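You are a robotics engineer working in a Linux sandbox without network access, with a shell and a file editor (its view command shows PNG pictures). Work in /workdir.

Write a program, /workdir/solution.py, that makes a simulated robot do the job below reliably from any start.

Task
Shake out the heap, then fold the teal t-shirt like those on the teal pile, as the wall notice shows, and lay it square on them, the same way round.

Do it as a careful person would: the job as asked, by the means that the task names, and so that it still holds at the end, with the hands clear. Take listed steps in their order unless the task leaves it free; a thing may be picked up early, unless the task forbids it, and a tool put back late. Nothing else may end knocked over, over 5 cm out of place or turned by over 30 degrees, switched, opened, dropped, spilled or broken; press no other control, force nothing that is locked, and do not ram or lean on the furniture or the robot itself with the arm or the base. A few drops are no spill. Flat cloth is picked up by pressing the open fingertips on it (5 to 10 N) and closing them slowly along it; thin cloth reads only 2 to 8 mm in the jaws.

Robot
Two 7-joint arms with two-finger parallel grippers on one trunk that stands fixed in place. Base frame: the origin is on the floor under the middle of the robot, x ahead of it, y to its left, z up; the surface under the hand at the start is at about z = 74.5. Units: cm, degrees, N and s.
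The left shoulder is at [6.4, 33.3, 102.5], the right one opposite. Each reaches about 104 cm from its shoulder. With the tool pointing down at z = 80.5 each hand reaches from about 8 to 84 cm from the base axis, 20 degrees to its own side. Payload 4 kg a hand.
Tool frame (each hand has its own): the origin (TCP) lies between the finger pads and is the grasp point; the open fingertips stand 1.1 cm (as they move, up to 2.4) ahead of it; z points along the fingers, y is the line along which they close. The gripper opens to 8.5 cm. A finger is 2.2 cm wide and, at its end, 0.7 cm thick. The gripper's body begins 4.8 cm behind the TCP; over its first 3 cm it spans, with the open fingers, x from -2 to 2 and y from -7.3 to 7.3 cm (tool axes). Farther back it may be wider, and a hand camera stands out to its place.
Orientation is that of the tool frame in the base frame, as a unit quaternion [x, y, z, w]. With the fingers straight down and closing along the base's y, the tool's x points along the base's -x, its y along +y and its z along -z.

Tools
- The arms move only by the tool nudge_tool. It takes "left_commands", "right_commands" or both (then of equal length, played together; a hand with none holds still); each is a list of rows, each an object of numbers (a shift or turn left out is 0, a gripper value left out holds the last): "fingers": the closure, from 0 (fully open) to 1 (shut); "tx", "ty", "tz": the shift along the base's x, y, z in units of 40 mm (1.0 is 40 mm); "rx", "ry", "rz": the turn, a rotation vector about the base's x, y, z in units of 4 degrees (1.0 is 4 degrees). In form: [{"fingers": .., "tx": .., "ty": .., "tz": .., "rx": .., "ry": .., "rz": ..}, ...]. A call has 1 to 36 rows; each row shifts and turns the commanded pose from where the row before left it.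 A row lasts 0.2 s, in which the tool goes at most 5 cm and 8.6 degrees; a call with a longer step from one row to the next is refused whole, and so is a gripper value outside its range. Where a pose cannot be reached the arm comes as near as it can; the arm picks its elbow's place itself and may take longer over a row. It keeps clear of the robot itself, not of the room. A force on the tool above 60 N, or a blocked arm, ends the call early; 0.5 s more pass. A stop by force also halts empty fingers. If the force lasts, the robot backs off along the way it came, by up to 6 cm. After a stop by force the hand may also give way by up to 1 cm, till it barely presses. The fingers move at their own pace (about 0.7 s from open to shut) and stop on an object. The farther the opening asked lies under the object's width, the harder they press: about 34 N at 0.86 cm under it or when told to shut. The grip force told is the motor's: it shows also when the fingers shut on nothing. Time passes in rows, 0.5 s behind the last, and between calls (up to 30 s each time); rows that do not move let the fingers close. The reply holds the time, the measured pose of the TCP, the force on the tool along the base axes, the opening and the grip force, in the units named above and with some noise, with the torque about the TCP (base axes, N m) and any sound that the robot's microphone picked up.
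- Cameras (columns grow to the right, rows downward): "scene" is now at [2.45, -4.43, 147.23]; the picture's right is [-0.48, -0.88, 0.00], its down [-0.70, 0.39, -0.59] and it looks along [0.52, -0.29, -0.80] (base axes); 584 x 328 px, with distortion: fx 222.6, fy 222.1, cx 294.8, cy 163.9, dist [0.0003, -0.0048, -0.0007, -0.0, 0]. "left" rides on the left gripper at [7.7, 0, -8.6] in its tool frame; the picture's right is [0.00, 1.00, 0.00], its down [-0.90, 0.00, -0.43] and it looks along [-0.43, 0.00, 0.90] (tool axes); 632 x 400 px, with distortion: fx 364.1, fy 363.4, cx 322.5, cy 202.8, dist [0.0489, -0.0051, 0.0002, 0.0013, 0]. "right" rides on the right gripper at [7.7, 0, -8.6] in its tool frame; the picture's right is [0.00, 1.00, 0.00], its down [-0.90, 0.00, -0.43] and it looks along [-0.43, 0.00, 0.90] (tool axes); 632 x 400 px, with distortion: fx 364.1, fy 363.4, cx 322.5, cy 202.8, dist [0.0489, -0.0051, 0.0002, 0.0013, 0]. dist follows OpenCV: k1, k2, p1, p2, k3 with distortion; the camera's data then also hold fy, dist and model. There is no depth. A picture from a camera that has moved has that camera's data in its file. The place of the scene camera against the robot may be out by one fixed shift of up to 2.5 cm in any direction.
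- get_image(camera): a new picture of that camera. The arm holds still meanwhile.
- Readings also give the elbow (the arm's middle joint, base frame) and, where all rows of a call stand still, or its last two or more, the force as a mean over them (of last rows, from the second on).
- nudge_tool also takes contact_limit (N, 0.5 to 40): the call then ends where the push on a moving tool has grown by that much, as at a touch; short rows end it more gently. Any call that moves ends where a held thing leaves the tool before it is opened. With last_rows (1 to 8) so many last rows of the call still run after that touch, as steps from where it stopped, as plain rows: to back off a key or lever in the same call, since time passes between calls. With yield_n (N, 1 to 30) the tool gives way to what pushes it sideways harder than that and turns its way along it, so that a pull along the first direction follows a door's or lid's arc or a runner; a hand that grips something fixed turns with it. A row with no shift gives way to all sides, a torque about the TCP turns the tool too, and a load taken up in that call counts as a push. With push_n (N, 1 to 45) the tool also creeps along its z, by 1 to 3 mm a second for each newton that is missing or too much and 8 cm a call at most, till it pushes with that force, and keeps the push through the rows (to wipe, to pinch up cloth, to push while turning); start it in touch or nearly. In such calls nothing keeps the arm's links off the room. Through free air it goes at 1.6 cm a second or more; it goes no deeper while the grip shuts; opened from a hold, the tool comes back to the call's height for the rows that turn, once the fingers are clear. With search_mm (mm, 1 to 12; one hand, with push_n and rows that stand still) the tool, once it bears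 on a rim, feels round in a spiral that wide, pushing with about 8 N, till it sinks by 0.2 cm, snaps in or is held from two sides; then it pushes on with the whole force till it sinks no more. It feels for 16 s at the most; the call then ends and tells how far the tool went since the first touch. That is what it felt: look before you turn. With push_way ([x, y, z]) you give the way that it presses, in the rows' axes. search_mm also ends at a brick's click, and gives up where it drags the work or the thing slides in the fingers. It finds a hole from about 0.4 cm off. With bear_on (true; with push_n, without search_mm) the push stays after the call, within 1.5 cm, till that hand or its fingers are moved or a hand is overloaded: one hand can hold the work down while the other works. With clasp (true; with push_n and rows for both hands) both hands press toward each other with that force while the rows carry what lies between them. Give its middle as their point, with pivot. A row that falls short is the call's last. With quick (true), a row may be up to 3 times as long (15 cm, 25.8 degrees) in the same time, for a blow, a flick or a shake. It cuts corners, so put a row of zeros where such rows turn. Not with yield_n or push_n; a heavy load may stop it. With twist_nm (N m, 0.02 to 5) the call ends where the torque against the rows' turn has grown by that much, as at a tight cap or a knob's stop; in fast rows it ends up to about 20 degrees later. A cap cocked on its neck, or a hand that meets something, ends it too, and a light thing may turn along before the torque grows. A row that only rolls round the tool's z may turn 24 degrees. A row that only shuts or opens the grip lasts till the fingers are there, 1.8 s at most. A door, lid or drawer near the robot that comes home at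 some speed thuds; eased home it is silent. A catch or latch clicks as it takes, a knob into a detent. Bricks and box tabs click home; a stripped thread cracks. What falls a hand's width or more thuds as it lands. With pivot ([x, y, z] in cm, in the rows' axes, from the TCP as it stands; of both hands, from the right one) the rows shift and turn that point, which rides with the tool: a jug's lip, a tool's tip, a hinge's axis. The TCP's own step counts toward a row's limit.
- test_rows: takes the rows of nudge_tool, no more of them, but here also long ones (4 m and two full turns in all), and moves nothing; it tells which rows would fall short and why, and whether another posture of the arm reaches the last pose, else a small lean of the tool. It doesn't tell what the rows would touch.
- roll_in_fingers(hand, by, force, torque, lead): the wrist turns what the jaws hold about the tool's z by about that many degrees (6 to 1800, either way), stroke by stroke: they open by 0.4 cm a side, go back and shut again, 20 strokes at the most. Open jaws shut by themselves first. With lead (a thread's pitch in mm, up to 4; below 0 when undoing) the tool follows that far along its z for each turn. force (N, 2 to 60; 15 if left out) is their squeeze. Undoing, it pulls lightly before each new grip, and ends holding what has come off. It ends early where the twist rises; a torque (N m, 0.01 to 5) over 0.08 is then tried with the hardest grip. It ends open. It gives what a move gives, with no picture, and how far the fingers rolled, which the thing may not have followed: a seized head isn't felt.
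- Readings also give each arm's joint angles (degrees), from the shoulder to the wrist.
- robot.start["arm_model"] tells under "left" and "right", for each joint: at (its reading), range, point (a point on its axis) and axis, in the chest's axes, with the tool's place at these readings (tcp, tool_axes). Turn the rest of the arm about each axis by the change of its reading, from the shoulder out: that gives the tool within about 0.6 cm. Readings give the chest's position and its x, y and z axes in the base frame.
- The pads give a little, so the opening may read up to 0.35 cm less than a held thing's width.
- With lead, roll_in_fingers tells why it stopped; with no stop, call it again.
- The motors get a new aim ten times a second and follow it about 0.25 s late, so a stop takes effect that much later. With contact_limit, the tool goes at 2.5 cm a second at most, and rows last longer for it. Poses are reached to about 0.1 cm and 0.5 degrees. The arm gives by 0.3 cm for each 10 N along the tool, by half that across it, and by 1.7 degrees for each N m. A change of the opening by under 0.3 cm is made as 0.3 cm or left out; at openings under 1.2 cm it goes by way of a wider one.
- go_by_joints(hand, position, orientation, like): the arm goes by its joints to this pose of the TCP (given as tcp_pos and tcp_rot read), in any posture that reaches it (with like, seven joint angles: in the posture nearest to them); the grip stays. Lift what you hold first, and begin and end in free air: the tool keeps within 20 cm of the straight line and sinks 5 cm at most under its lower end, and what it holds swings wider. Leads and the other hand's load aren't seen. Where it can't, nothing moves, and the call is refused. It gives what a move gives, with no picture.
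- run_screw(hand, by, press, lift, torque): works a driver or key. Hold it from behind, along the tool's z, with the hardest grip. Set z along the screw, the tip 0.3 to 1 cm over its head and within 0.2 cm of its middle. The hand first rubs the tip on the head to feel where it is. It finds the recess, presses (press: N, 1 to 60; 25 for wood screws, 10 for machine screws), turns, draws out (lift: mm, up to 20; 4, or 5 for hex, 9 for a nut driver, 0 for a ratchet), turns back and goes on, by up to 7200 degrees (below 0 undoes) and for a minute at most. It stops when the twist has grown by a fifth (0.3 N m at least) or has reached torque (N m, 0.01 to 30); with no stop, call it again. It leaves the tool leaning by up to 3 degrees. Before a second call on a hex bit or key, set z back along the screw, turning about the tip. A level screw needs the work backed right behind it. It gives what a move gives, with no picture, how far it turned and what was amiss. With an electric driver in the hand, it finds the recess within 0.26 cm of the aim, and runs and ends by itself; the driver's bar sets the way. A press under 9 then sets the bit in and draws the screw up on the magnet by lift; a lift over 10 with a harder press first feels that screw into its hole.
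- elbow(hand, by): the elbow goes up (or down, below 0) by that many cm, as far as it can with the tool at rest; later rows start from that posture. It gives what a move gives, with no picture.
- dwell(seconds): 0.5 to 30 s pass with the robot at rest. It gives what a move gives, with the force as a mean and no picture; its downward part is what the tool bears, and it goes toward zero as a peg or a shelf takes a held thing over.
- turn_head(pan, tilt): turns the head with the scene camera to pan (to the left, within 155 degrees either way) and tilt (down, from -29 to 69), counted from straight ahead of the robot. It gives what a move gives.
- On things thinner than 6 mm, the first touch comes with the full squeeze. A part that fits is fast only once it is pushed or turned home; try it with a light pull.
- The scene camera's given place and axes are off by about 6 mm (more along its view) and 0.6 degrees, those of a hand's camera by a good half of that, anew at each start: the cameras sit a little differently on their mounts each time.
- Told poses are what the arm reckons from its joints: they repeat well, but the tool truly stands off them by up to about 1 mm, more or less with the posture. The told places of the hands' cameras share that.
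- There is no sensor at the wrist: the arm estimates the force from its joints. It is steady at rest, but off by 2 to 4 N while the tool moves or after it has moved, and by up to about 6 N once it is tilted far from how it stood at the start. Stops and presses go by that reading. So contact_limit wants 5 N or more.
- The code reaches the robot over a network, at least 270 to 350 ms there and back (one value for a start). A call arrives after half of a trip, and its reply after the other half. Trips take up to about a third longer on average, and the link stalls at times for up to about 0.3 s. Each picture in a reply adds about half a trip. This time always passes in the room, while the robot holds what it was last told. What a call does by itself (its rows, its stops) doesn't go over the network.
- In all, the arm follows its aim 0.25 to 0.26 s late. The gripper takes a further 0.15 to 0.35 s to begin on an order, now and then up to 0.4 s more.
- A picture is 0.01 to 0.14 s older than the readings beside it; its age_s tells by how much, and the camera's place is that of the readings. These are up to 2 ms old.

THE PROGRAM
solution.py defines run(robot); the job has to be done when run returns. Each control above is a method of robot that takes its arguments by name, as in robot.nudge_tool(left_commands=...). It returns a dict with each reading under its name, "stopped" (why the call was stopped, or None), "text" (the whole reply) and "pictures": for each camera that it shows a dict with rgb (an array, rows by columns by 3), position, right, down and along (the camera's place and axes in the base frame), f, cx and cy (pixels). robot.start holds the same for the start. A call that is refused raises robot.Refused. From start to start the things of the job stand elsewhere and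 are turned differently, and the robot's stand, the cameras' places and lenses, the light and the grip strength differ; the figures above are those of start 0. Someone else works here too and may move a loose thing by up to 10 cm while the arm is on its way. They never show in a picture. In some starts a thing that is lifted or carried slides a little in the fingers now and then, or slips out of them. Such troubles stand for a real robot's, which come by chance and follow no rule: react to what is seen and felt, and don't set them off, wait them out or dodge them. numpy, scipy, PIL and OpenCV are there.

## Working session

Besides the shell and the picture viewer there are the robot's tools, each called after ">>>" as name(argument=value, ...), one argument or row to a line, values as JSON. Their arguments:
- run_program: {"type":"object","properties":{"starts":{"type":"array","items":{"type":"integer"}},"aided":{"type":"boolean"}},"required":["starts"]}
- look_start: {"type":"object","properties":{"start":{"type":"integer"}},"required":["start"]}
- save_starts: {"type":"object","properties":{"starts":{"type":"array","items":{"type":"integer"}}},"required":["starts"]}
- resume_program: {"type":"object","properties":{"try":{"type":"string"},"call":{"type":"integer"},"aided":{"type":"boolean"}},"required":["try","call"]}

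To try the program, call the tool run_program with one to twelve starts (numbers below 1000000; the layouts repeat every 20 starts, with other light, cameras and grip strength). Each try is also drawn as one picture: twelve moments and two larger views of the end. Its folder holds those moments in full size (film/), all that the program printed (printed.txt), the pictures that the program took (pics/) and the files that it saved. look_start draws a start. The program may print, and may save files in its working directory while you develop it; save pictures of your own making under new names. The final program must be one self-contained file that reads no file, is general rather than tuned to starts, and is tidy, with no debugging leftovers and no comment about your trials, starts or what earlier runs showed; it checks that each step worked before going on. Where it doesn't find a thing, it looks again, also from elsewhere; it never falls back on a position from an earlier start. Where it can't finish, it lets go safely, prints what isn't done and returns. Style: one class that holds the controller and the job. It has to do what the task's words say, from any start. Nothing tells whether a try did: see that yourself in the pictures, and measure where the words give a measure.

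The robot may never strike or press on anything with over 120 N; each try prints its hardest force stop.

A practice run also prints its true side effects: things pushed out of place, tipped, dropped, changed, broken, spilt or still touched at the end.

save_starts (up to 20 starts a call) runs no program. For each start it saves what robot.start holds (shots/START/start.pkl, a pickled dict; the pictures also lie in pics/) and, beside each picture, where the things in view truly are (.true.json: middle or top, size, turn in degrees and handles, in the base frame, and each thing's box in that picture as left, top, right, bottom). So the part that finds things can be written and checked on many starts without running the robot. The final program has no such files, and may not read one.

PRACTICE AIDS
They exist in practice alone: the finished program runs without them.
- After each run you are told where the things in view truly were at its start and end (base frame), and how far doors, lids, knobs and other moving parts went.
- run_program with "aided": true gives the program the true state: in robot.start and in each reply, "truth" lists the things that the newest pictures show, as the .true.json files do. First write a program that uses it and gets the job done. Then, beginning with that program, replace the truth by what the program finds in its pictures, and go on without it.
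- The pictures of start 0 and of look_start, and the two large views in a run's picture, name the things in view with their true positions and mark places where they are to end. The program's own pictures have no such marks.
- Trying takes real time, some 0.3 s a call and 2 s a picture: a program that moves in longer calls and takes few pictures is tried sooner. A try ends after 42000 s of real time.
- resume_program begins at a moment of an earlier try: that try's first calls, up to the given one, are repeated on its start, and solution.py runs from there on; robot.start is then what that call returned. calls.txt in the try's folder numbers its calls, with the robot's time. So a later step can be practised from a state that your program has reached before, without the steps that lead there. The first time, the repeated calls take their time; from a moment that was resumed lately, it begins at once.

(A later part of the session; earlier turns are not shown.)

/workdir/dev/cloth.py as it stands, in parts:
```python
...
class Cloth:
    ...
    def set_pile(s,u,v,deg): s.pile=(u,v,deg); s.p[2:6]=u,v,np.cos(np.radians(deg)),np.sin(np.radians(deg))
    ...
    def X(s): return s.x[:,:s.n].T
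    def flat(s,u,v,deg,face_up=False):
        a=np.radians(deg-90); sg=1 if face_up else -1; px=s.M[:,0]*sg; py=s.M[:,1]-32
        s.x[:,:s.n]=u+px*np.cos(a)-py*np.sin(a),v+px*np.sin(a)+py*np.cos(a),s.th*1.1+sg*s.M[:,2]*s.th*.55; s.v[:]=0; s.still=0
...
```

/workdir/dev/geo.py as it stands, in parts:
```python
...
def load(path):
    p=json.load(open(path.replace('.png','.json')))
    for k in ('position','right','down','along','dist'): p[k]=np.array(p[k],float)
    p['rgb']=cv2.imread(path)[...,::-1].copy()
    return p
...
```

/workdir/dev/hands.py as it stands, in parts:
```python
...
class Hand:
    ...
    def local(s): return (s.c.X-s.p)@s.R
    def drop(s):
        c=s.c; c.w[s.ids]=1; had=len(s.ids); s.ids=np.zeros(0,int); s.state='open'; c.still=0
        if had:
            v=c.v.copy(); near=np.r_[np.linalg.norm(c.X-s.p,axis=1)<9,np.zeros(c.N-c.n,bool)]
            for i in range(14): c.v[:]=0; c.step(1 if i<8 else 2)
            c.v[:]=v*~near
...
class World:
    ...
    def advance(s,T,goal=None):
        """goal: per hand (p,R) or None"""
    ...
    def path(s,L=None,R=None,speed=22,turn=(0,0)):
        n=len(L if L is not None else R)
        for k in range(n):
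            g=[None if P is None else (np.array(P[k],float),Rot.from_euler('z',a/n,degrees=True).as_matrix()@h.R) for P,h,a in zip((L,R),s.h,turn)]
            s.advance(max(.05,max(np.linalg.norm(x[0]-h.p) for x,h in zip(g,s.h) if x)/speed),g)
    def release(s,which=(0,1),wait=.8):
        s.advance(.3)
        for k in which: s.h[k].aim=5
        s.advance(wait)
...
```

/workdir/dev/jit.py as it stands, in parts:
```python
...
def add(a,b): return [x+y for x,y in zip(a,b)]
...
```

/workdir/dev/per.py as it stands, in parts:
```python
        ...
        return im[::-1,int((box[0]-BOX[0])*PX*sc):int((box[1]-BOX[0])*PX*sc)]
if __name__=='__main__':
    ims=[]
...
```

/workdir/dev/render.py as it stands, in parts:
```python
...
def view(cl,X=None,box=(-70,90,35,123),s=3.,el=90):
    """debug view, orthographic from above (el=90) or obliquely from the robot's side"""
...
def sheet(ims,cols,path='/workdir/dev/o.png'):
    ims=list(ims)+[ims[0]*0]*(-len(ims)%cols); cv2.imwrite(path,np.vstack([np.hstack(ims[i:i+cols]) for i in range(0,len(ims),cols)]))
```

View /workdir/dev/o2.png

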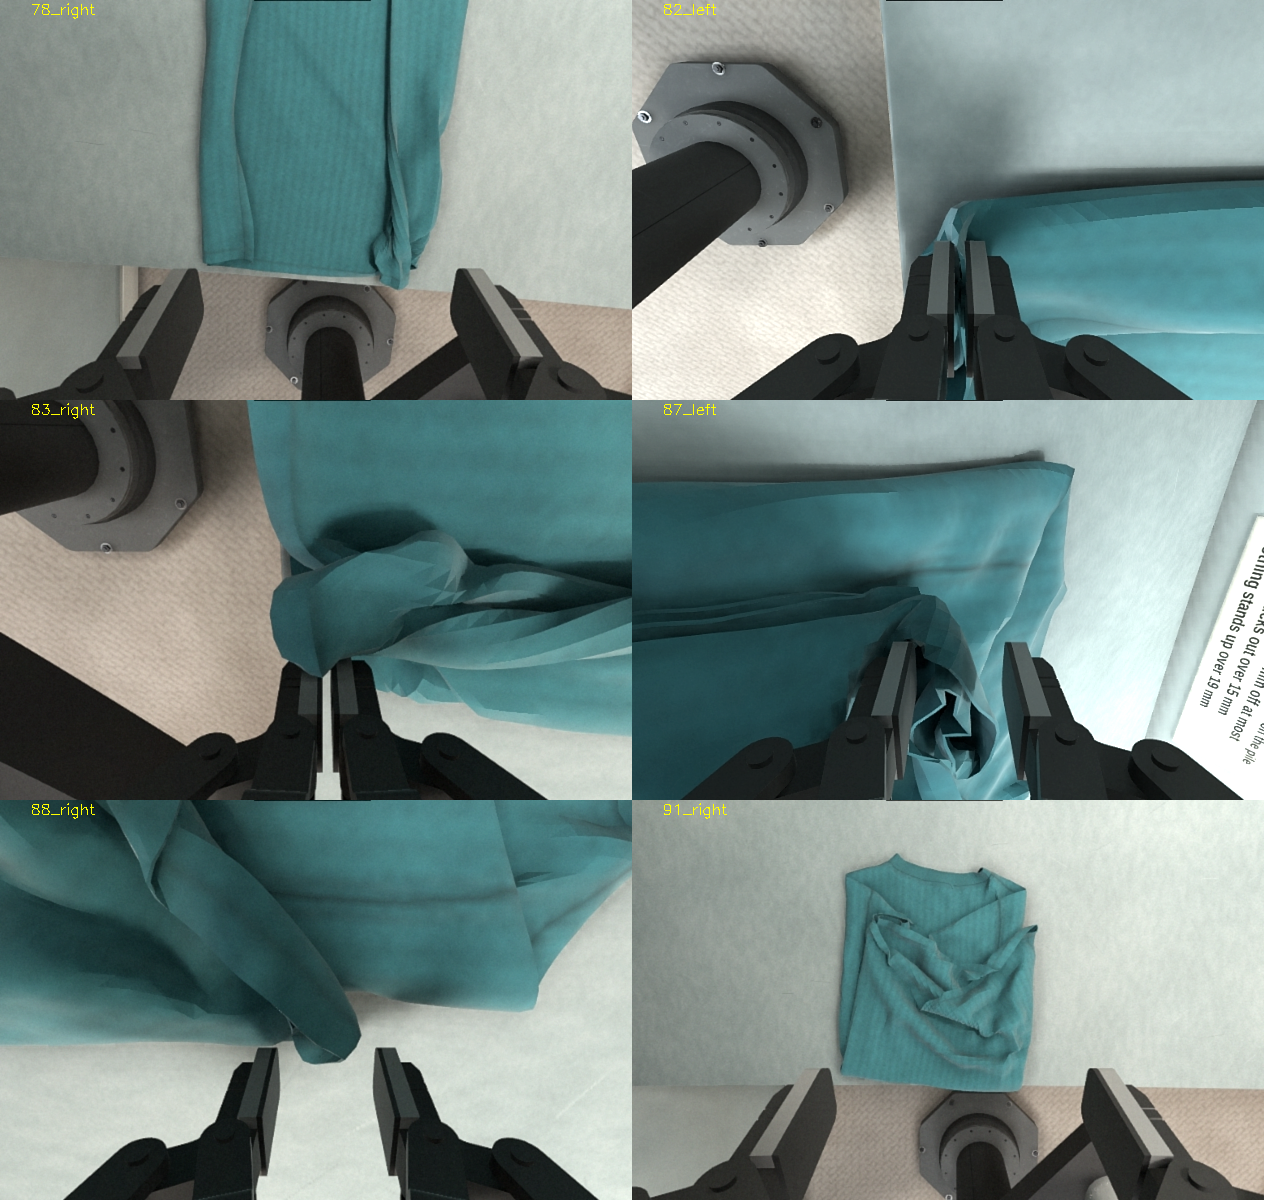

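View /workdir/dev/o.png

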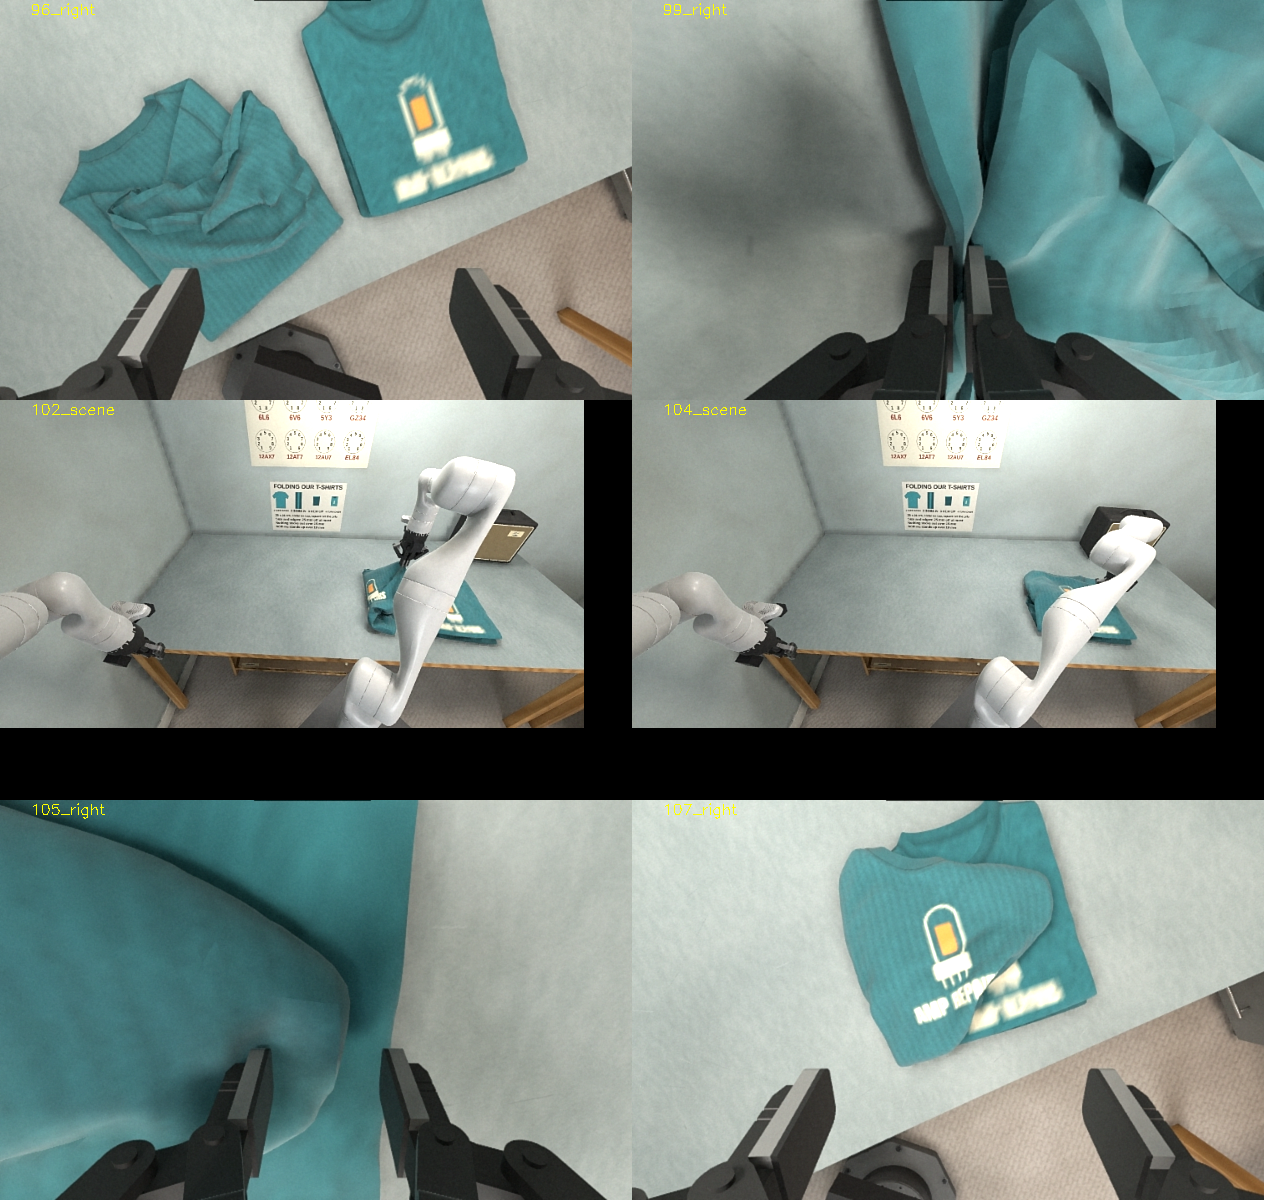

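```bash
cd /workdir; cp solution.py dev/exp021.py
cd dev; cat hands.py tl.py; cat t9.py; sed -n 1,200p cloth.py | cut -c1-200 | head -70
```

```text
"""Gripper model on top of my cloth simulator (table frame, z from the table top)."""
from cloth import *
from scipy.spatial.transform import Rotation as Rot
def down(close,tilt=0,az=0):
    """tool frame: fingers closing along azimuth close"""
    a=np.radians(close); y=np.array([np.cos(a),np.sin(a),0]); z=np.array([0,0,-1.]); R=np.c_[np.cross(y,z),y,z]
    b=np.radians(az); return Rot.from_rotvec(np.radians(tilt)*np.array([np.sin(b),-np.cos(b),0])).as_matrix()@R
def tip_ahead(gap): return 2.4-1.3*(gap/8.5)**2.6
class Hand:
    def __init__(s,cl):
        s.c=cl; s.p=np.array([0,0,200.]); s.R=down(0); s.gap=8.5; s.aim=8.5; s.ids=np.zeros(0,int); s.loc=np.zeros((0,3)); s.state='open'; s.read=8.5; s.layers=0; s.depth=99
    def local(s): return (s.c.X-s.p)@s.R
    def drop(s):
        c=s.c; c.w[s.ids]=1; had=len(s.ids); s.ids=np.zeros(0,int); s.state='open'; c.still=0
        if had:
            v=c.v.copy(); near=np.r_[np.linalg.norm(c.X-s.p,axis=1)<9,np.zeros(c.N-c.n,bool)]
            for i in range(14): c.v[:]=0; c.step(1 if i<8 else 2)
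            c.v[:]=v*~near
    def fingers(s,dt):
        c=s.c
        if s.aim>s.gap+1e-6:
            if len(s.ids): s.drop()
            s.gap=min(s.aim,s.gap+12*dt); s.read=s.gap; s.state='open'
        elif s.aim<s.gap-1e-6 and s.state!='held':
            g=max(s.aim,s.gap-6*dt); tz=tip_ahead(s.gap)
            if s.state=='open':
                L=s.local(); pad=(np.abs(L[:,0])<1.1+.42*c.h)&(L[:,2]<tz+.7+1.1*abs(s.R[2,0]))&(L[:,2]>-4)&(c.w[:c.n]>0)
                if (pad&(np.abs(L[:,1])<s.gap/2+1.2)).any():
                    i=np.nonzero(pad&(np.abs(np.abs(L[:,1])-s.gap/2-.35)<.5*c.h)&(L[:,2]>tz-3))[0]
                    s.ids=i; s.loc=L[i].copy(); s.sg=np.sign(L[i,1]); c.w[i]=0; s.state='closing'; s.z0=c.X[i,2].copy(); s.g0=s.gap
                    s.mid=np.nonzero(pad&(np.abs(L[:,1])<s.gap/2)&(c.w[:c.n]>0))[0]
            if s.state=='closing':
                c.still=0; y=s.loc[:,1]-s.sg*(s.gap-g)/2; s.loc[:,1]=s.sg*np.maximum(s.sg*y,.3+.8*(s.z0-.1).clip(0,1.2))
                L=(c.X[s.mid]-s.p)@s.R; over=L[:,1]-L[:,1].clip(-g/2-.2,g/2+.2)
                c.v[:,s.mid]+=(-s.R[:,1][:,None]*over*(9000*dt)+np.array([0,0,2200*dt])[:,None]).astype(F)
                if g<.9:
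                    L=s.local(); i=np.union1d(s.ids,s.mid[np.abs(L[s.mid,1])<1.3]); i=i[(L[i,2]<tz+1.2)]
                    c.w[s.ids]=1; s.ids=i; s.loc=L[i].copy(); c.w[i]=0; s.state='held' if len(i) else 'open'
                    s.read=min(2.5,.14+.018*len(i)*(c.h/1.9)**2); s.gap=g=s.read
            if s.state!='held': s.gap=s.read=g
    def drive(s,p,R,dt):
        s.p,s.R=p,R
        if len(s.ids):
            T=s.loc@R.T+p
            if s.state=='closing': T[:,2]=s.z0
            T[:,2]=np.maximum(T[:,2],.1); s.c.v[:,s.ids]=((T-s.c.X[s.ids])/dt).T
class World:
    def __init__(s,**kw):
        s.c=Cloth(**kw); s.h=[Hand(s.c),Hand(s.c)]; s.t=0; s.awake=0; s.on_frame=None; s.ft=0
    def advance(s,T,goal=None):
        """goal: per hand (p,R) or None"""
        c=s.c; goal=goal or [None,None]; A=[]
        for h,g in zip(s.h,goal):
            g=g or (h.p,h.R); A.append((h.p.copy(),h.R.copy(),np.asarray(g[0],float),Rot.from_matrix(g[1]@h.R.T).as_rotvec()))
            if len(h.ids) and (np.abs(A[-1][2]-h.p).max()>1e-3 or np.abs(A[-1][3]).max()>1e-4): c.still=0
        t=0
        while t<T-1e-9:
            sleep=c.still>.25
            if sleep: dt=min(.02,T-t)
            else:
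                k=c.plan(); dt=k*c.dt
            t+=dt; f=min(1,t/T)
            for h,(p0,R0,p1,w) in zip(s.h,A):
                h.fingers(dt); th=np.linalg.norm(w)*f; R=R0
                if th>1e-9:
                    a=w*f/th; K=np.array([[0,-a[2],a[1]],[a[2],0,-a[0]],[-a[1],a[0],0]]); R=(np.eye(3)+np.sin(th)*K+(1-np.cos(th))*K@K)@R0
                h.drive(p0+(p1-p0)*f,R,dt)
            if not sleep:
                c.step(k); s.awake+=dt
                moving=any(len(h.ids) and (h.state=='closing' or np.abs(a[2]-a[0]).max()>1e-3) for h,a in zip(s.h,A))
                c.still=c.still+dt if not moving and np.percentile(np.abs(c.v[:,:c.n:7]).max(0),97)<.7 else 0
                if c.still>.25: c.v[:]=0
        s.t+=t
    # direct helpers for strategy tests
    def pinch(s,spots,gap=4.5):
        for h,q in zip(s.h,spots):
            if q is None: continue
            h.drop(); h.gap=h.aim=gap; h.R=down(q[2]); h.p=np.array([q[0],q[1],(q[3] if len(q)>3 else 0)+2.3]); h.aim=0
        s.advance(gap/6+.1)
    def path(s,L=None,R=None,speed=22,turn=(0,0)):
        n=len(L if L is not None else R)
        for k in range(n):
            g=[None if P is None else (np.array(P[k],float),Rot.from_euler('z',a/n,degrees=True).as_matrix()@h.R) for P,h,a in zip((L,R),s.h,turn)]
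            s.advance(max(.05,max(np.linalg.norm(x[0]-h.p) for x,h in zip(g,s.h) if x)/speed),g)
    def release(s,which=(0,1),wait=.8):
        s.advance(.3)
        for k in which: s.h[k].aim=5
        s.advance(wait)
    def at(s,px,py): return s.c.X[s.c.near(px,py)].astype(float)
def crossings(c):
    X=c.X.astype(float); E,T=c.E,c.T
    m=cKDTree(X[E].mean(1)).sparse_distance_matrix(cKDTree(X[T].mean(1)),c.h*1.15,output_type='ndarray'); e,t=E[m['i']],T[m['j']]
    k=~(e[:,:,None]==t[:,None,:]).any((1,2)); e,t=e[k],t[k]
    o=X[e[:,0]]; d=X[e[:,1]]-o; a=X[t[:,0]]; e1=X[t[:,1]]-a; e2=X[t[:,2]]-a; p=np.cross(d,e2); det=(e1*p).sum(1)+1e-12; s=o-a; u=(s*p).sum(1)/det; q=np.cross(s,e1); v=(d*q).sum(1)/det; w=(e2*q).sum(1)/det
    k=(u>0)&(v>0)&(u+v<1)&(w>0)&(w<1); e,t=e[k],t[k]; far=np.linalg.norm(c.M[e[:,0],:2]-c.M[t[:,0],:2],axis=1)>5
    return int((~far).sum()),int(far.sum()),e,t
def hang(w,m0,m1,r=2.2):
    """start hanging from two pattern points, hands along v"""
    c=w.c
    for h in w.h: h.drop()
    d=np.subtract(m1,m0); D=np.hypot(*d); e=d/D; nrm=np.array([e[1],-e[0]]); P=c.M[:,:2]-m0
    sg=1 if (P@nrm).mean()>0 else -1
    rng=np.random.default_rng(int(D*100)); a=P@e; b=P@nrm*sg
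    c.x[:,:c.n]=c.M[:,2]*.13*sg+.8*np.sin(a/7+rng.uniform(0,6))*b/50+.004*np.minimum(b,0)**2*rng.choice([-1,1]),a-D/2+76,85-b; c.v[:]=0; c.still=0; c.stamp+=5
    for h,m in zip(w.h,(m0,m1)):
        j=np.nonzero(np.hypot(*(c.M[:,:2]-m).T)<r)[0]; h.R=down(90); h.p=c.X[j].mean(0).astype(float); h.ids=j; h.loc=h.local()[j]; c.w[j]=0; h.state='held'; h.aim=h.gap=0
    return D
from hands import *; from render import *; import time,sys,pickle
H=dict(hem=(22.4,0),pit=(22.6,40),cuff=(26.2,37.3),tip=(35.4,48),sh=(20.5,60.6),neck=(7.8,67))
kw=dict(zip(('Lb','mu_c','mu_t'),{'a':(1.1,.8,.6),'b':(1.6,.6,.45),'c':(2.0,.8,.5)}[sys.argv[1]]),H=H); ims=[]
w=World(**kw); c=w.c; c.set_pile(110,78,0)
def snap(el=90,sz=(42,34),s=3.4):
    m=(c.X.min(0)+c.X.max(0))/2; ims.append(view(c,box=(m[0]-sz[0],m[0]+sz[0],m[1]-sz[1],m[1]+sz[1]),s=s,el=el))
def arc(a,b,h,n=8,z1=3,z0=2.3): 
    s=np.linspace(0,1,n+1)[1:]; return [(*(np.array(a)+(np.array(b)-a)*(1-np.cos(np.pi*x))/2),z0+(z1-z0)*x+h*np.sin(np.pi*x)) for x in s]
def restore(X):
    for h in w.h: h.drop(); h.aim=h.gap=5
    c.x[:,:c.n]=X.T; c.v[:]=0; c.stamp+=5; c.still=0; w.advance(.1)
from scipy.ndimage import uniform_filter1d
def rows(A,B,tail=.85,cb=None):
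    """A,B: TCP places per 0.2 s row, played with the arm's lag"""
    n=len(A if A is not None else B); t=np.arange(0,n*.2+tail,.04); P=[]
    for h,X in zip(w.h,(A,B)):
        if X is None: P.append(None); continue
        X=np.vstack([h.p,X]); P.append(uniform_filter1d(np.stack([np.interp(t-.25,np.arange(n+1)*.2,X[:,k]) for k in range(3)],1),7,axis=0,mode='nearest'))
    for i in range(len(t)):
        w.advance(.04,[None if p is None else (p[i],h.R) for p,h in zip(P,w.h)])
        if cb: cb(t[i])
def poly(A,B,step=4.8):
    W=[np.vstack([h.p,X]) if X is not None else None for h,X in zip(w.h,(A,B))]
    c_=np.r_[0,np.cumsum(np.max([np.linalg.norm(np.diff(X,axis=0),axis=1) for X in W if X is not None],0)+1e-6)]; t=np.linspace(0,c_[-1],int(np.ceil(c_[-1]/step))+1)[1:]
    return [None if X is None else np.stack([np.interp(t,c_,X[:,k]) for k in range(3)],1) for X in W]
def hang_u(m0,m1,p0,p1):
    D=hang(w,m0,m1); X=c.X.copy(); o=w.h[0].p.copy(); Rz=Rot.from_euler('z',-90,degrees=True)
    c.x[:,:c.n]=(Rz.apply(X-o)+p0).T
    for h in w.h: h.p=Rz.apply(h.p-o)+p0; h.R=Rz.as_matrix()@h.R
    rows(*poly([p0],[p1])); w.advance(1)
from tl import *
VC=80; G=3
def sleeve(sg,du=0): b=np.array([7.,VC+sg*33.8]); return (*b,90),arc(b,[7+du,VC-sg*1.8],7)
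def corner(sg,du=0): b=np.array([-42.3,VC+sg*21.8]); return (*b,90),arc(b,[-42.3+du,VC+sg*9.3],2.5)
def one(m): w.pinch([None,m[0]],G); w.path(R=m[1]); w.release()
for var in range(3):
    c.flat(-12,VC,0); c.stamp+=5; w.advance(.3)
    if var==0: one(sleeve(1,-2)); snap(); one(corner(1))
    if var==1: one(corner(1,2)); snap(); one(sleeve(1))
    if var==2: a,b=corner(1),sleeve(1); w.pinch([a[0],b[0]],G); w.path(L=a[1],R=b[1]); w.release(); snap()
    a,b=corner(-1),sleeve(-1); w.pinch([a[0],b[0]],G); w.path(L=a[1],R=b[1]); w.release(); snap()
m=c.X[c.X[:,0]<-40,1]; a=np.array([-43,m.min()+2]); b=np.array([-43,m.max()-2]); d=np.array([60,0])
w.pinch([(*a,0),(*b,0)],G); w.path(L=arc(a,a+d,18,12,3.5),R=arc(b,b+d,18,12,3.5)); w.release(); snap(); X0=c.X.copy(); print(np.ptp(X0,axis=0)); pickle.dump(X0,open(sys.argv[1]+'.pkl','wb'))
u0,u1=X0[:,0].min(),X0[:,0].max(); s=np.linspace(0,1,13)[1:]
for mode in ('collar','fold','foldq'):
    restore(X0)
    if mode=='collar': m=X0[X0[:,0]>u1-9,1]; a=np.array([u1-6,m.min()+1.5]); b=np.array([u1-6,m.max()-1.5]); Ln=u1-u0-6; sg=-1
    else: m=X0[X0[:,0]<u0+5,1]; a=np.array([u0+1.5,m.min()+2]); b=np.array([u0+1.5,m.max()-2]); Ln=u1-u0-2; sg=1
    w.pinch([(*a,90 if sg<0 else 0),(*b,90 if sg<0 else 0)],4.5)
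    Pp=lambda a:[(a[0]+sg*(Ln*(1-np.cos(np.pi*x))*.95+6*x*x),a[1],2.3+1.5*x+(Ln-1)*np.sin(np.pi*x)) for x in s]
    w.path(L=Pp(a),R=Pp(b),speed=45 if 'q' in mode else 22); w.release(); snap(); print(mode,np.ptp(c.X,axis=0),c.ncross)
sheet(ims,5,sys.argv[1]+'.png')
"""My own rough two-layer t-shirt simulator (table frame, z from the table top)."""
import numpy as np, scipy.sparse as sp, cv2
from scipy.spatial import Delaunay, cKDTree
from jit import *
F=np.float32; I=np.int32
HALF=dict(hem=(22.5,0),pit=(22.5,44),cuff=(29.5,38.5),tip=(35.5,48.5),sh=(22,61.5),neck=(8.5,65.5))
def seg(a,b,h):
    n=max(1,round(np.hypot(*np.subtract(b,a))/h)); return list(np.linspace(a,b,n+1)[:-1])
def mesh(h,H=HALF):
    P=[];T=[];side=[];ids={}
    for f in (0,1):
        drop=(1.8,8.0)[f]; a=np.linspace(0,np.pi/2,200); arc=np.c_[H['neck'][0]*np.cos(a),H['neck'][1]-drop*np.sin(a)]
        s=np.r_[0,np.cumsum(np.hypot(*np.diff(arc,axis=0).T))]; t=np.linspace(0,s[-1],round(s[-1]/h)+1); arc=np.c_[np.interp(t,s,arc[:,0]),np.interp(t,s,arc[:,1])]; arc[-1,0]=0
        O=[];S=[]
        for a,b,sewn in (((0,0),H['hem'],0),(H['hem'],H['pit'],1),(H['pit'],H['cuff'],1),(H['cuff'],H['tip'],0),(H['tip'],H['sh'],1),(H['sh'],H['neck'],1)):
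            q=seg(a,b,h); O+=q; S+=[sewn or (k==0 and a!=(0,0)) for k in range(len(q))]
        O+=list(arc); S+=[1]+[0]*(len(arc)-1); O=np.array(O); O=np.r_[O,O[-2:0:-1]*[-1,1]]; S=S+S[-2:0:-1]
        gx,gy=np.meshgrid(np.arange(-40,40)*h,np.arange(0,90)*h*.866); gx=gx+(np.arange(90)%2)[:,None]*h/2
        G=np.c_[gx.ravel(),gy.ravel()]+f*np.array([.5*h,.29*h])+np.random.default_rng(f).normal(0,.04*h,(gx.size,2)); c=O.astype(F)
        G=np.array([g for g in G if abs(g[0])<40 and g[1]<70 and cv2.pointPolygonTest(c,(float(g[0]),float(g[1])),True)>.55*h])
        Q=np.r_[O,G]
        for it in range(4):
            t=Delaunay(Q).simplices; t=t[[cv2.pointPolygonTest(c,tuple(map(float,m)),True)>.05 for m in Q[t].mean(1)]]
            if it<3:
                acc=np.zeros_like(Q); np.add.at(acc,t.ravel(),np.repeat(Q[t].mean(1),3,0)); n=np.bincount(t.ravel(),minlength=len(Q)); Q[len(O):]=(acc/np.maximum(n,1)[:,None])[len(O):]
        m=[]
        for k,q in enumerate(Q):
            key=tuple(q.round(3)) if k<len(O) and S[k] else (f,k)+(0,)
            if key not in ids: ids[key]=len(P); P.append([*q,0 if len(key)==2 else 2*f-1])
            m.append(ids[key])
        t=np.array(m)[t]; T.append(t if f else t[:,::-1]); side+=[f]*len(t)
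    return np.array(P),np.vstack(T),np.array(side)
def batches(C,dummy,rng):
    todo=list(rng.permutation(len(C))); out=[]
    while todo:
        used=set(); b=[]; k=0
        while len(b)<16 and k<min(len(todo),200):
            if used.isdisjoint(C[todo[k]]): used.update(C[todo[k]]); b.append(todo.pop(k))
            else: k+=1
        out+=b+[-1]*(16-len(b))
    return np.array(out)
class Cloth:
    def __init__(s,h=1.9,Lb=1.3,mu_t=.5,mu_c=.4,th=.2,dt=6e-4,drag=1.0,H=HALF):
        rng=np.random.default_rng(0); s.h=h; s.dt=dt; s.th=th; s.H=H
        s.M,s.T,s.side=mesh(h,H); M,T=s.M,s.T; s.n=n=len(M); s.N=N=(n+4+15)//16*16
        s.x,s.xp,s.v,s.f,s.nrm=(np.zeros((3,N),F) for _ in range(5)); s.w=np.zeros(N,F); s.w[:n]=1
        s.x[:,n:]=np.array([[0],[80],[400]])+np.arange(N-n)*3
        em={}
        for k,t in enumerate(T):
            for a in range(3): em.setdefault(tuple(sorted((t[a],t[(a+1)%3]))),[]).append((t[(a+2)%3],s.side[k]))
        s.opp=np.array([[o[0][0],o[-1][0] if len(o)>1 else -1] for o in em.values()]); s.heal=None
        s.E=E=np.array(list(em)); Hg=np.array([[*e,o[0][0],o[1][0]] for e,o in em.items() if len(o)==2 and o[0][1]==o[1][1]])
        A=sp.coo_matrix((np.ones(2*len(E)),(E.ravel(),E[:,::-1].ravel())),(n,n)).tocsr(); s.avg=(sp.diags(1/np.asarray(A.sum(1)).ravel())@A).astype(F)
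        P=M[:,:2]; L=np.linalg.norm(P[E[:,0]]-P[E[:,1]],axis=1); s.L=L
        cr=lambda a,b:a[:,0]*b[:,1]-a[:,1]*b[:,0]
        area=np.abs(cr(P[T[:,1]]-P[T[:,0]],P[T[:,2]]-P[T[:,0]])).sum()/2/n
        e=P[Hg[:,1]]-P[Hg[:,0]]; le=np.linalg.norm(e,axis=1); W=np.zeros((len(Hg),4)); hs=0
        for k in (2,3):
            d=P[Hg[:,k]]-P[Hg[:,0]]; hk=np.abs(cr(e,d))/le; t=(d*e).sum(1)/le**2; W[:,k]=1/hk; W[:,0]-=(1-t)/hk; W[:,1]-=t/hk; hs=hs+hk
        Kb=981*Lb**3/area*le/(hs/2)
        o=batches(E,n,rng); ei=np.where(o[:,None]<0,[n,n+1],E[o]).T.astype(I).copy(); eL=np.where(o<0,3,L[o]).astype(F); s.ne=len(o)
        o=batches(Hg,n,rng); hi=np.where(o[:,None]<0,n+np.arange(4),Hg[o]).T.astype(I).copy(); hW=np.where(o[:,None]<0,0,W[o]).T.astype(F).copy(); hK=Kb[o].astype(F); s.nh=len(o)
        x,xp,v,f,w=s.x,s.xp,s.v,s.f,s.w; s.p=p=np.zeros(16,F); s.pi=pi=np.zeros(4,I); s.set_pile(66,76,0)
        def integrate():
            X=ld(x); U=ld(v); Nn=ld(s.nrm); Fo=ld(f); Wv=ld(w); vn=dot(U,Nn); k=vn*(vabs(vn)*(.03*drag)+1.0*drag); st(xp,X)
            a=[Fo[j]-Nn[j]*k-U[j]*(.5*drag) for j in range(3)]; a[2]=a[2]-981
            st(x,[X[j]+(U[j]+a[j]*Wv*dt)*dt for j in range(3)])
        def stretch():
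            a,b=ld(ei); A,B=gat(x,a),gat(x,b); wa,wb=gat(w,a),gat(w,b); d=sub(B,A); l=sqrt(dot(d,d)+1e-8); C=l-ld(eL)
            C=sel(C<0,C*.02,C*.7)/(l*(wa+wb+1e-6)); sca(x,a,add(A,scl(d,C*wa))); sca(x,b,sub(B,scl(d,C*wb)))
```

```bash
cd /workdir/dev; grep -n "def set_pile" -A6 cloth.py | cut -c1-220; grep -n "def flat" -A5 cloth.py | cut -c1-220; grep -n "^def " render.py | cut -c1-160
cat > tm.py <<'E'
from hands import *; from render import *; import time,sys,pickle,os
H=dict(hem=(22.4,0),pit=(22.6,40),cuff=(26.2,37.3),tip=(35.4,48),sh=(20.5,60.6),neck=(7.8,67)); K=sys.argv[1]
w=World(**dict(zip(('Lb','mu_c','mu_t'),{'r':(1.1,1.,.45),'s':(1.4,.9,.4)}[K])),H=H); c=w.c; c.set_pile(150,78,0); ims=[]
def snap(el=90,sz=(36,30),s=3.5,tag=''):
    m=(c.X.min(0)+c.X.max(0))/2; im=np.ascontiguousarray(view(c,box=(m[0]-sz[0],m[0]+sz[0],m[1]-sz[1],m[1]+sz[1]),s=s,el=el)); cv2.putText(im,f'{tag} {c.X[:,2].max():.1f}',(3,12),0,.4,(0,0,255),1); ims.append(im)
def restore(X):
    for h in w.h: h.drop(); h.aim=h.gap=5
    c.x[:,:c.n]=X.T; c.v[:]=0; c.stamp+=5; c.still=0; w.advance(.1)
def moved(X,F0,F1):
    return Rot.from_euler('z',F1[2]-F0[2],degrees=True).apply(X-[*F0[:2],0])+[*F1[:2],0]
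def grip(k,pts,r=1.5):
    h=w.h[k]; h.drop(); pts=np.atleast_2d(pts); j=np.nonzero((np.linalg.norm(c.X[:,None,:2]-pts,axis=2)<r).any(1))[0]
    h.R=np.eye(3); h.p=np.r_[pts.mean(0),c.X[j,2].mean()]; h.ids=j; h.loc=h.local()[j]; c.w[j]=0; h.state='held'; h.aim=h.gap=0; return h.p.copy()
def move(paths,rots=None,speed=20):
    """paths: hand -> points; rots: hand -> rotation vectors (deg) from the grip's frame"""
    for i in range(len(next(iter(paths.values())))):
        g=[(np.array(paths[k][i],float),Rot.from_rotvec(np.radians(rots[k][i])).as_matrix() if rots else w.h[k].R) if k in paths else None for k in (0,1)]
        w.advance(max(.12,max(np.linalg.norm(x[0]-h.p) for x,h in zip(g,w.h) if x)/speed),g)
def over(p,d,shape,z1):
    d=np.array(d,float); return [np.r_[p[:2]+d*f,p[2]+(z1-p[2])*f+z] for f,z in shape]
def fold(pts,ds,hs,z1,ax,ang=150,r=1.5):
    sh=((.1,.4),(.25,.8),(.4,1),(.6,1),(.75,.8),(.88,.5),(1,0)); P={k:over(grip(k,pts[k],r),ds[k],[(f,z*hs[k]) for f,z in sh],z1) for k in (0,1)}
    move(P,{k:[np.array(ax)*ang*f for f,z in sh] for k in (0,1)}); w.release()
E
cat > t12.py <<'E'
from tm import *
c.flat(-9,84.5,90); c.stamp+=5; w.advance(.3); print(c.X.min(0),c.X.max(0)); u0=-9; v0=c.X[:,1].min()
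for sg in (-1,1): fold([(u0+sg*21.6,v0+1),(u0+sg*34.3,v0+48)],[(-sg*13.6,0),(-sg*39,0)],(3,9),1.3,(0,-sg,0)); snap()
S=c.X.copy(); m=S[S[:,1]<v0+4,0]; fold([(m.min()+1.5,v0+1),(m.max()-1.5,v0+1)],[(0,59.5)]*2,(17,17),1.8,(-1,0,0)); snap(); P=c.X.copy(); print(np.ptp(P,axis=0),P.min(0)); pickle.dump((S,P),open(K+'2.pkl','wb'))
restore(S); p=grip(1,[(u0+11.5,v0+52),(u0+11.5,v0+61)]); o=np.array([u0,v0+18,0]); A=np.arange(-6,-91,-6)
move({1:[Rot.from_euler('z',a,degrees=True).apply(p-o)+o for a in A]},{1:[(0,0,a) for a in A]},15); w.release(); snap(sz=(42,35),s=3,tag='swing')
restore(P); x0,y0,_=P.min(0); x1,y1,_=P.max(0); p=grip(1,[(x1-2.2,y0+12.5),(x1-2.2,y0+21.5)]); move({1:[p+[30,0,0]]}); w.release(); snap(tag='slide')
sheet(ims,5,K+'.png')
E
(python3 t12.py r & python3 t12.py s; wait); python3 -c "
import cv2,numpy as np
cv2.imwrite('o.png',np.vstack([cv2.imread(k+'.png') for k in 'rs']))"
```

```text
156:    def set_pile(s,u,v,deg): s.pile=(u,v,deg); s.p[2:6]=u,v,np.cos(np.radians(deg)),np.sin(np.radians(deg))
157-    @property
158-    def X(s): return s.x[:,:s.n].T
159-    def flat(s,u,v,deg,face_up=False):
160-        a=np.radians(deg-90); sg=1 if face_up else -1; px=s.M[:,0]*sg; py=s.M[:,1]-32
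161-        s.x[:,:s.n]=u+px*np.cos(a)-py*np.sin(a),v+px*np.sin(a)+py*np.cos(a),s.th*1.1+sg*s.M[:,2]*s.th*.55; s.v[:]=0; s.still=0
162-    def near(s,px,py): return int(np.argmin(np.hypot(s.M[:,0]-px,s.M[:,1]-py)))
159:    def flat(s,u,v,deg,face_up=False):
160-        a=np.radians(deg-90); sg=1 if face_up else -1; px=s.M[:,0]*sg; py=s.M[:,1]-32
161-        s.x[:,:s.n]=u+px*np.cos(a)-py*np.sin(a),v+px*np.sin(a)+py*np.cos(a),s.th*1.1+sg*s.M[:,2]*s.th*.55; s.v[:]=0; s.still=0
162-    def near(s,px,py): return int(np.argmin(np.hypot(s.M[:,0]-px,s.M[:,1]-py)))
163-    def contacts(s,T):
164-        s.p[0]=T; s.stamp+=1; s.pi[:2]=(s.stamp-1)*7%1000003,s.stamp*7%1000003; n=s.n
2:def raster(uv,z,T,W,H):
17:def print_colour(x,y):
22:def cloth_pixels(cl,X,tid,B,view):
29:def ao(img,D,sc):
32:def view(cl,X=None,box=(-70,90,35,123),s=3.,el=90):
41:def sheet(ims,cols,path='/workdir/dev/o.png'):
[-44.319695    52.5          0.09999899] [ 26.326878  119.44592     0.4377487]
[30.02647   36.08841    4.4564095] [-24.069187    84.395874     0.09999899]
[-44.33395     52.5          0.09999899] [ 26.32957    119.443436     0.43882048]
[29.915604  35.60737    4.4617505] [-24.097437    84.82474      0.09999899]
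```

View /workdir/dev/o.png

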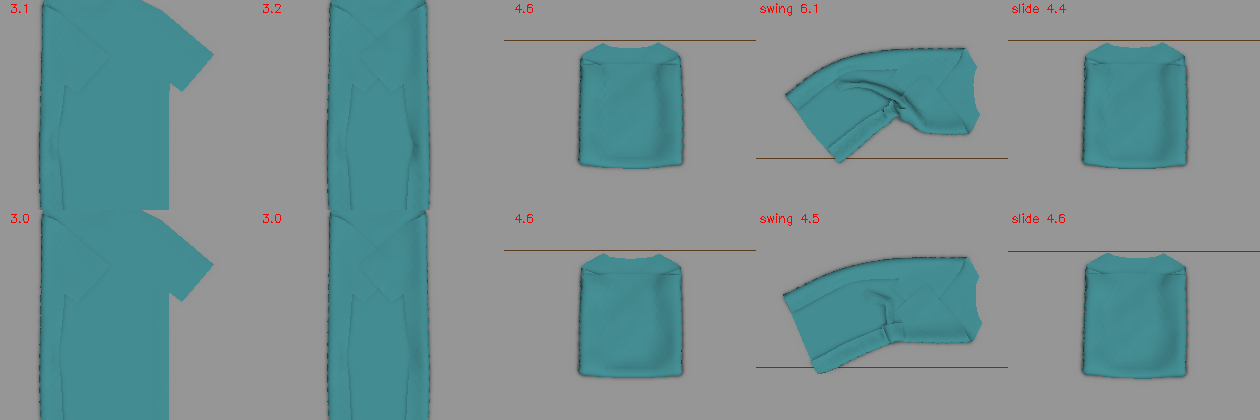

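```bash
cd /workdir/dev; cat > t13.py <<'E'
from tm import *
S,P=pickle.load(open(K+'2.pkl','rb')); P=P+[0,-25,0]; x0,y0,_=P.min(0); x1,y1,_=P.max(0); W=x1-x0; Ln=y1-y0; out={}
def flip(pts,d,h,ax,ang,tag,speed=20,sh=((.04,.45),(.15,.85),(.3,1),(.7,1),(.88,.7),(1,0))):
    restore(P); Q={k:over(grip(k,pts[k],1.7),d,[(f,z*h) for f,z in sh],2.2) for k in (0,1)}
    move(Q,{k:[np.array(ax)*ang*f for f,z in sh] for k in (0,1)},speed); w.release(); snap(tag=tag); out[tag]=c.X.copy()
side=[(x0+1.5,y0+2.5),(x0+1.5,y0+29)]
flip(side,(2*W+3,0),7,(0,1,0),120,'side7'); flip(side,(2*W+3,0),14,(0,1,0),120,'side14')
flip(side,(2*W+3,0),26,(0,1,0),120,'side26',28,((.04,.3),(.15,.7),(.3,.92),(.5,1),(.7,.92),(.88,.6),(1,0)))
fo=[(x0+2,y0+1.5),(x1-2,y0+1.5)]; P=P+[0,-8,0]; fo=np.array(fo)-[0,8]
flip(fo,(0,2*Ln-3),9,(-1,0,0),120,'fold9')
P=P+[0,33,0]; flip([(x0+2,y0+25+29.5),(x1-2,y0+25+29.5)],(0,-58),25,(1,0,0),120,'collar',24,((.04,.3),(.15,.7),(.3,.92),(.5,1),(.7,.92),(.88,.6),(1,0)))
pickle.dump(out,open(K+'3.pkl','wb')); sheet(ims,5,K+'.png')
E
cat > run2.sh <<'E'
(python3 $1 r & python3 $1 s; wait); python3 -c "
import cv2,numpy as np
cv2.imwrite('o.png',np.vstack([cv2.imread(k+'.png') for k in 'rs']))"
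E
time sh run2.sh t13.py
```

```text
real	0m32.185s
user	1m2.627s
sys	0m0.325s
```

View /workdir/dev/o.png

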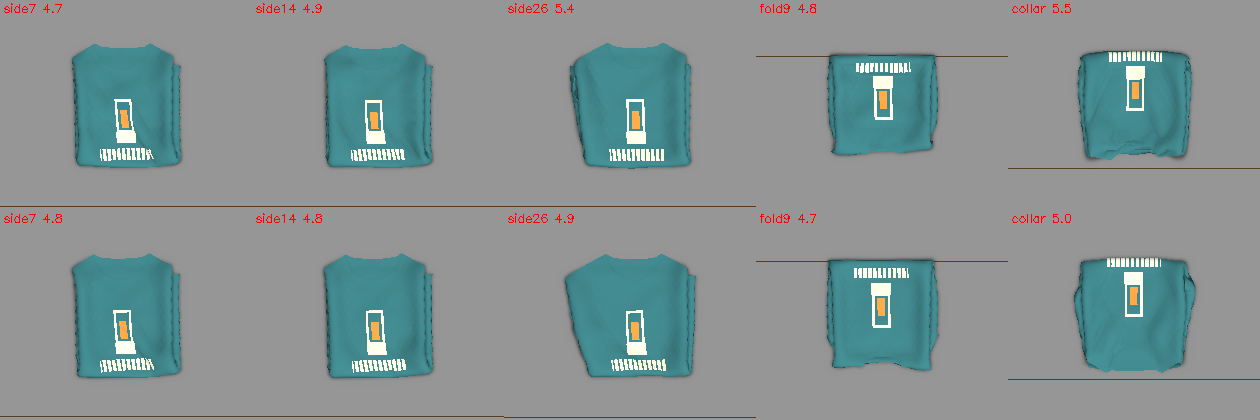

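```bash
cd /workdir/dev; grep -n "pile\|p\[2\]" cloth.py | head -5 | cut -c1-260; cat > t14.py <<'E'
from tm import *
X=pickle.load(open(K+'3.pkl','rb'))['side14']; m=(X.min(0)+X.max(0))/2; X=X-[m[0],m[1],0]; a,b=X[:,0].max(),X[:,1].max(); C=np.array([60,76.]); c.set_pile(*C,0)
def pl(F,q): return np.array(F[:2])+Rot.from_euler('z',F[2],degrees=True).apply([*q,0])[:2]
def put(ang,dy,gap=1.):
    Y=moved(X,(0,0,0),(0,0,ang)); F=(C[0]-14.3-gap-Y[:,0].max(),C[1]+dy,ang); restore(Y+[*F[:2],0]); return F
def drag(q,F,pts,turn=None,speed=14):
    p=grip(1,pl(F,q),1.7); move({1:[np.r_[p[:2],pts[0][2]]]+pts},{1:[(0,0,t) for t in [0]+(turn or [0]*len(pts))]},speed); w.release()
F=put(0,0); q=(a-2,-1); drag(q,F,[np.r_[C+q,6.5]]); snap(tag='mid')
F=put(0,0,4); drag(q,F,[np.r_[C+[-12,-1],10],np.r_[C+[0,-1],8],np.r_[C+q,6]]); snap(tag='midhigh')
F=put(90,0); q=(0,-b+2); drag(q,F,[np.r_[C+[b-2,0],6.5]]); snap(tag='foldmid')
q=(a-2,-b+2)
for ang,dy in ((40,6),(25,6)):
    F=put(ang,dy); p=pl(F,q); e=C+q; print(ang,p-C,c.X[:,1].max()-C[1])
    B=[p,p+[16,0],e+[1,17],e]; pts=[np.r_[(1-t)**3*B[0]+3*t*(1-t)**2*B[1]+3*t*t*(1-t)*B[2]+t**3*B[3],6.5] for t in np.linspace(0,1,9)[1:]]
    drag(q,F,pts,list(-ang*np.linspace(0,1,9)[1:])); snap(tag=f'corner{ang}')
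sheet(ims,5,K+'.png')
E
time sh run2.sh t14.py
```

```text
63:        x,xp,v,f,w=s.x,s.xp,s.v,s.f,s.w; s.p=p=np.zeros(16,F); s.pi=pi=np.zeros(4,I); s.set_pile(66,76,0)
156:    def set_pile(s,u,v,deg): s.pile=(u,v,deg); s.p[2:6]=u,v,np.cos(np.radians(deg)),np.sin(np.radians(deg))
40 [-16.58269202   2.66529822] 25.42010498046875
25 [-16.92844144  -2.564788  ] 24.93883514404297
40 [-16.74965537   2.65426082] 25.287620544433594
25 [-16.94761713  -2.53279718] 24.87824249267578
real	0m39.476s
user	1m17.080s
sys	0m0.367s
```

View /workdir/dev/o.png

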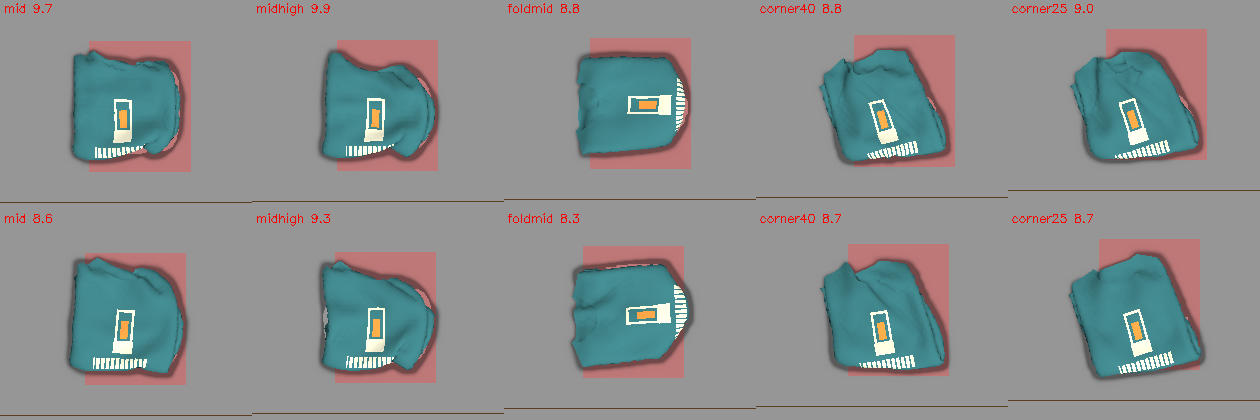

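```bash
cd /workdir/dev; sed -n 71,155p cloth.py | grep -n -i "14.3\|3\.9\|mu_t\|18\.6\|mu" | cut -c1-260; cat > t15.py <<'E'
from tm import *
P=pickle.load(open(K+'2.pkl','rb'))[1]+[0,-25,0]; restore(P); x0,y0,_=P.min(0); x1,y1,_=P.max(0); sh=((.04,.45),(.15,.85),(.3,1),(.7,1),(.88,.7),(1,0))
if not os.path.exists(K+'4.pkl'):
    Q={k:over(grip(k,p,1.7),(2*(x1-x0)+3,0),[(f,z*10) for f,z in sh],2.2) for k,p in enumerate([(x0+1.5,y0+2.5),(x0+1.5,y0+29)])}
    move(Q,{k:[np.array((0,1,0))*170*f for f,z in sh] for k in (0,1)}); w.release(); pickle.dump(c.X.copy(),open(K+'4.pkl','wb'))
X=pickle.load(open(K+'4.pkl','rb')); m=(X.min(0)+X.max(0))/2; X=X-[m[0],m[1],0]; a,b=X[:,0].max(),X[:,1].max(); C=np.array([60,76.]); c.set_pile(*C,0)
def pl(F,q): return np.array(F[:2])+Rot.from_euler('z',F[2],degrees=True).apply([*q,0])[:2]
def pose():
    m=c.X.mean(0)[:2]; A=X[:,:2]-X[:,:2].mean(0); B=c.X[:,:2]-m; t=np.degrees(np.arctan2((A[:,0]*B[:,1]-A[:,1]*B[:,0]).sum(),(A*B).sum())); return (*pl((*m,t),-X[:,:2].mean(0)),t)
def put(ang,dy,gap=1.):
    Y=moved(X,(0,0,0),(0,0,ang)); F=(C[0]-14.3-gap-Y[:,0].max(),C[1]+dy,ang); restore(Y+[*F[:2],0]); return F
def drag(q,F,pts,turn=None,speed=14):
    p=grip(1,pl(F,q),1.7); move({1:[np.r_[p[:2],pts[0][2]]]+pts},{1:[(0,0,t) for t in [0]+(turn or [0]*len(pts))]},speed); w.release()
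def slide(q,G):
    F=pose(); p=grip(1,[pl(F,np.add(q,(0,d))) for d in (-4.6,4.6)]); T=np.linspace(0,1,6)[1:]
    move({1:[np.r_[pl(np.add(F,np.subtract(G,F)*t),q),p[2]] for t in T]},{1:[(0,0,(G[2]-F[2])*t) for t in T]},12); w.release()
if __name__=='__main__':
  for d in (9,16):
    F=put(0,0); q=(a-2,-b+2); p=pl(F,q); drag(q,F,[np.r_[p+[d,0],6.5]]); snap(tag=f'one{d}')
    F=pose(); q=(a-2,-b+29); p=pl(F,q); drag(q,F,[np.r_[C[0]-17.3+d+2,C[1]+q[1],6.5]]); snap(tag='two'); slide((a-2.2,-1),(*C,0)); snap(tag='slide')
  q=(a-2,-b+2)
  for ang,dy in ((30,3),(10,0)):
    F=put(ang,dy); p=pl(F,q); e=C+q-[6,0]; drag(q,F,[np.r_[e,6.5]]); snap(tag=f'corner{ang}'); slide((a-2.2,3),(*C,0)); snap(tag='slide')
  sheet(ims,5,K+'.png')
E
time sh run2.sh t15.py
```

```text
8:            def push(X,dist,nv,mu):
10:                return sub(X,scl(t,vmin(pen*mu*rsqrt(dot(t,t)+1e-16),1)))
13:            X=push(X,l-1.2,scl(q,1/l),mu_c*1.2)
14:            q=[X[0]*0,vmin(X[1]-49.4,0),X[2]-clamp(X[2],-2.5,-1)+1e-6]; l=sqrt(dot(q,q)); X=push(X,l-1,scl(q,1/l),mu_t)
56:                key=iadd(imul(a,iconst(16384)),b) if kind=='t' else iadd(imul(iadd(a,b),iconst(16411)),imul(a,b))
57:                sl=shr(imul(key,iconst(2654435761)),iconst(32-HB)); seen=ieq(gat(hk,sl),iadd(key,par(pi,0))); o=gat(hv,sl)
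68:                dl=sub(scl(nv,lam),scl(t,vmin(lam*mu_c*rsqrt(dot(t,t)+1e-16),1))); st(cr0,add(r,dl)); m=ld(cm); on=lam>0/workdir/dev/tm.py:13: RuntimeWarning: Mean of empty slice.
  h.R=np.eye(3); h.p=np.r_[pts.mean(0),c.X[j,2].mean()]; h.ids=j; h.loc=h.local()[j]; c.w[j]=0; h.state='held'; h.aim=h.gap=0; return h.p.copy()
numpy/_core/_methods.py:144: RuntimeWarning: invalid value encountered in divide
  ret = ret.dtype.type(ret / rcount)

real	0m49.904s
user	1m36.767s
sys	0m0.265s
```

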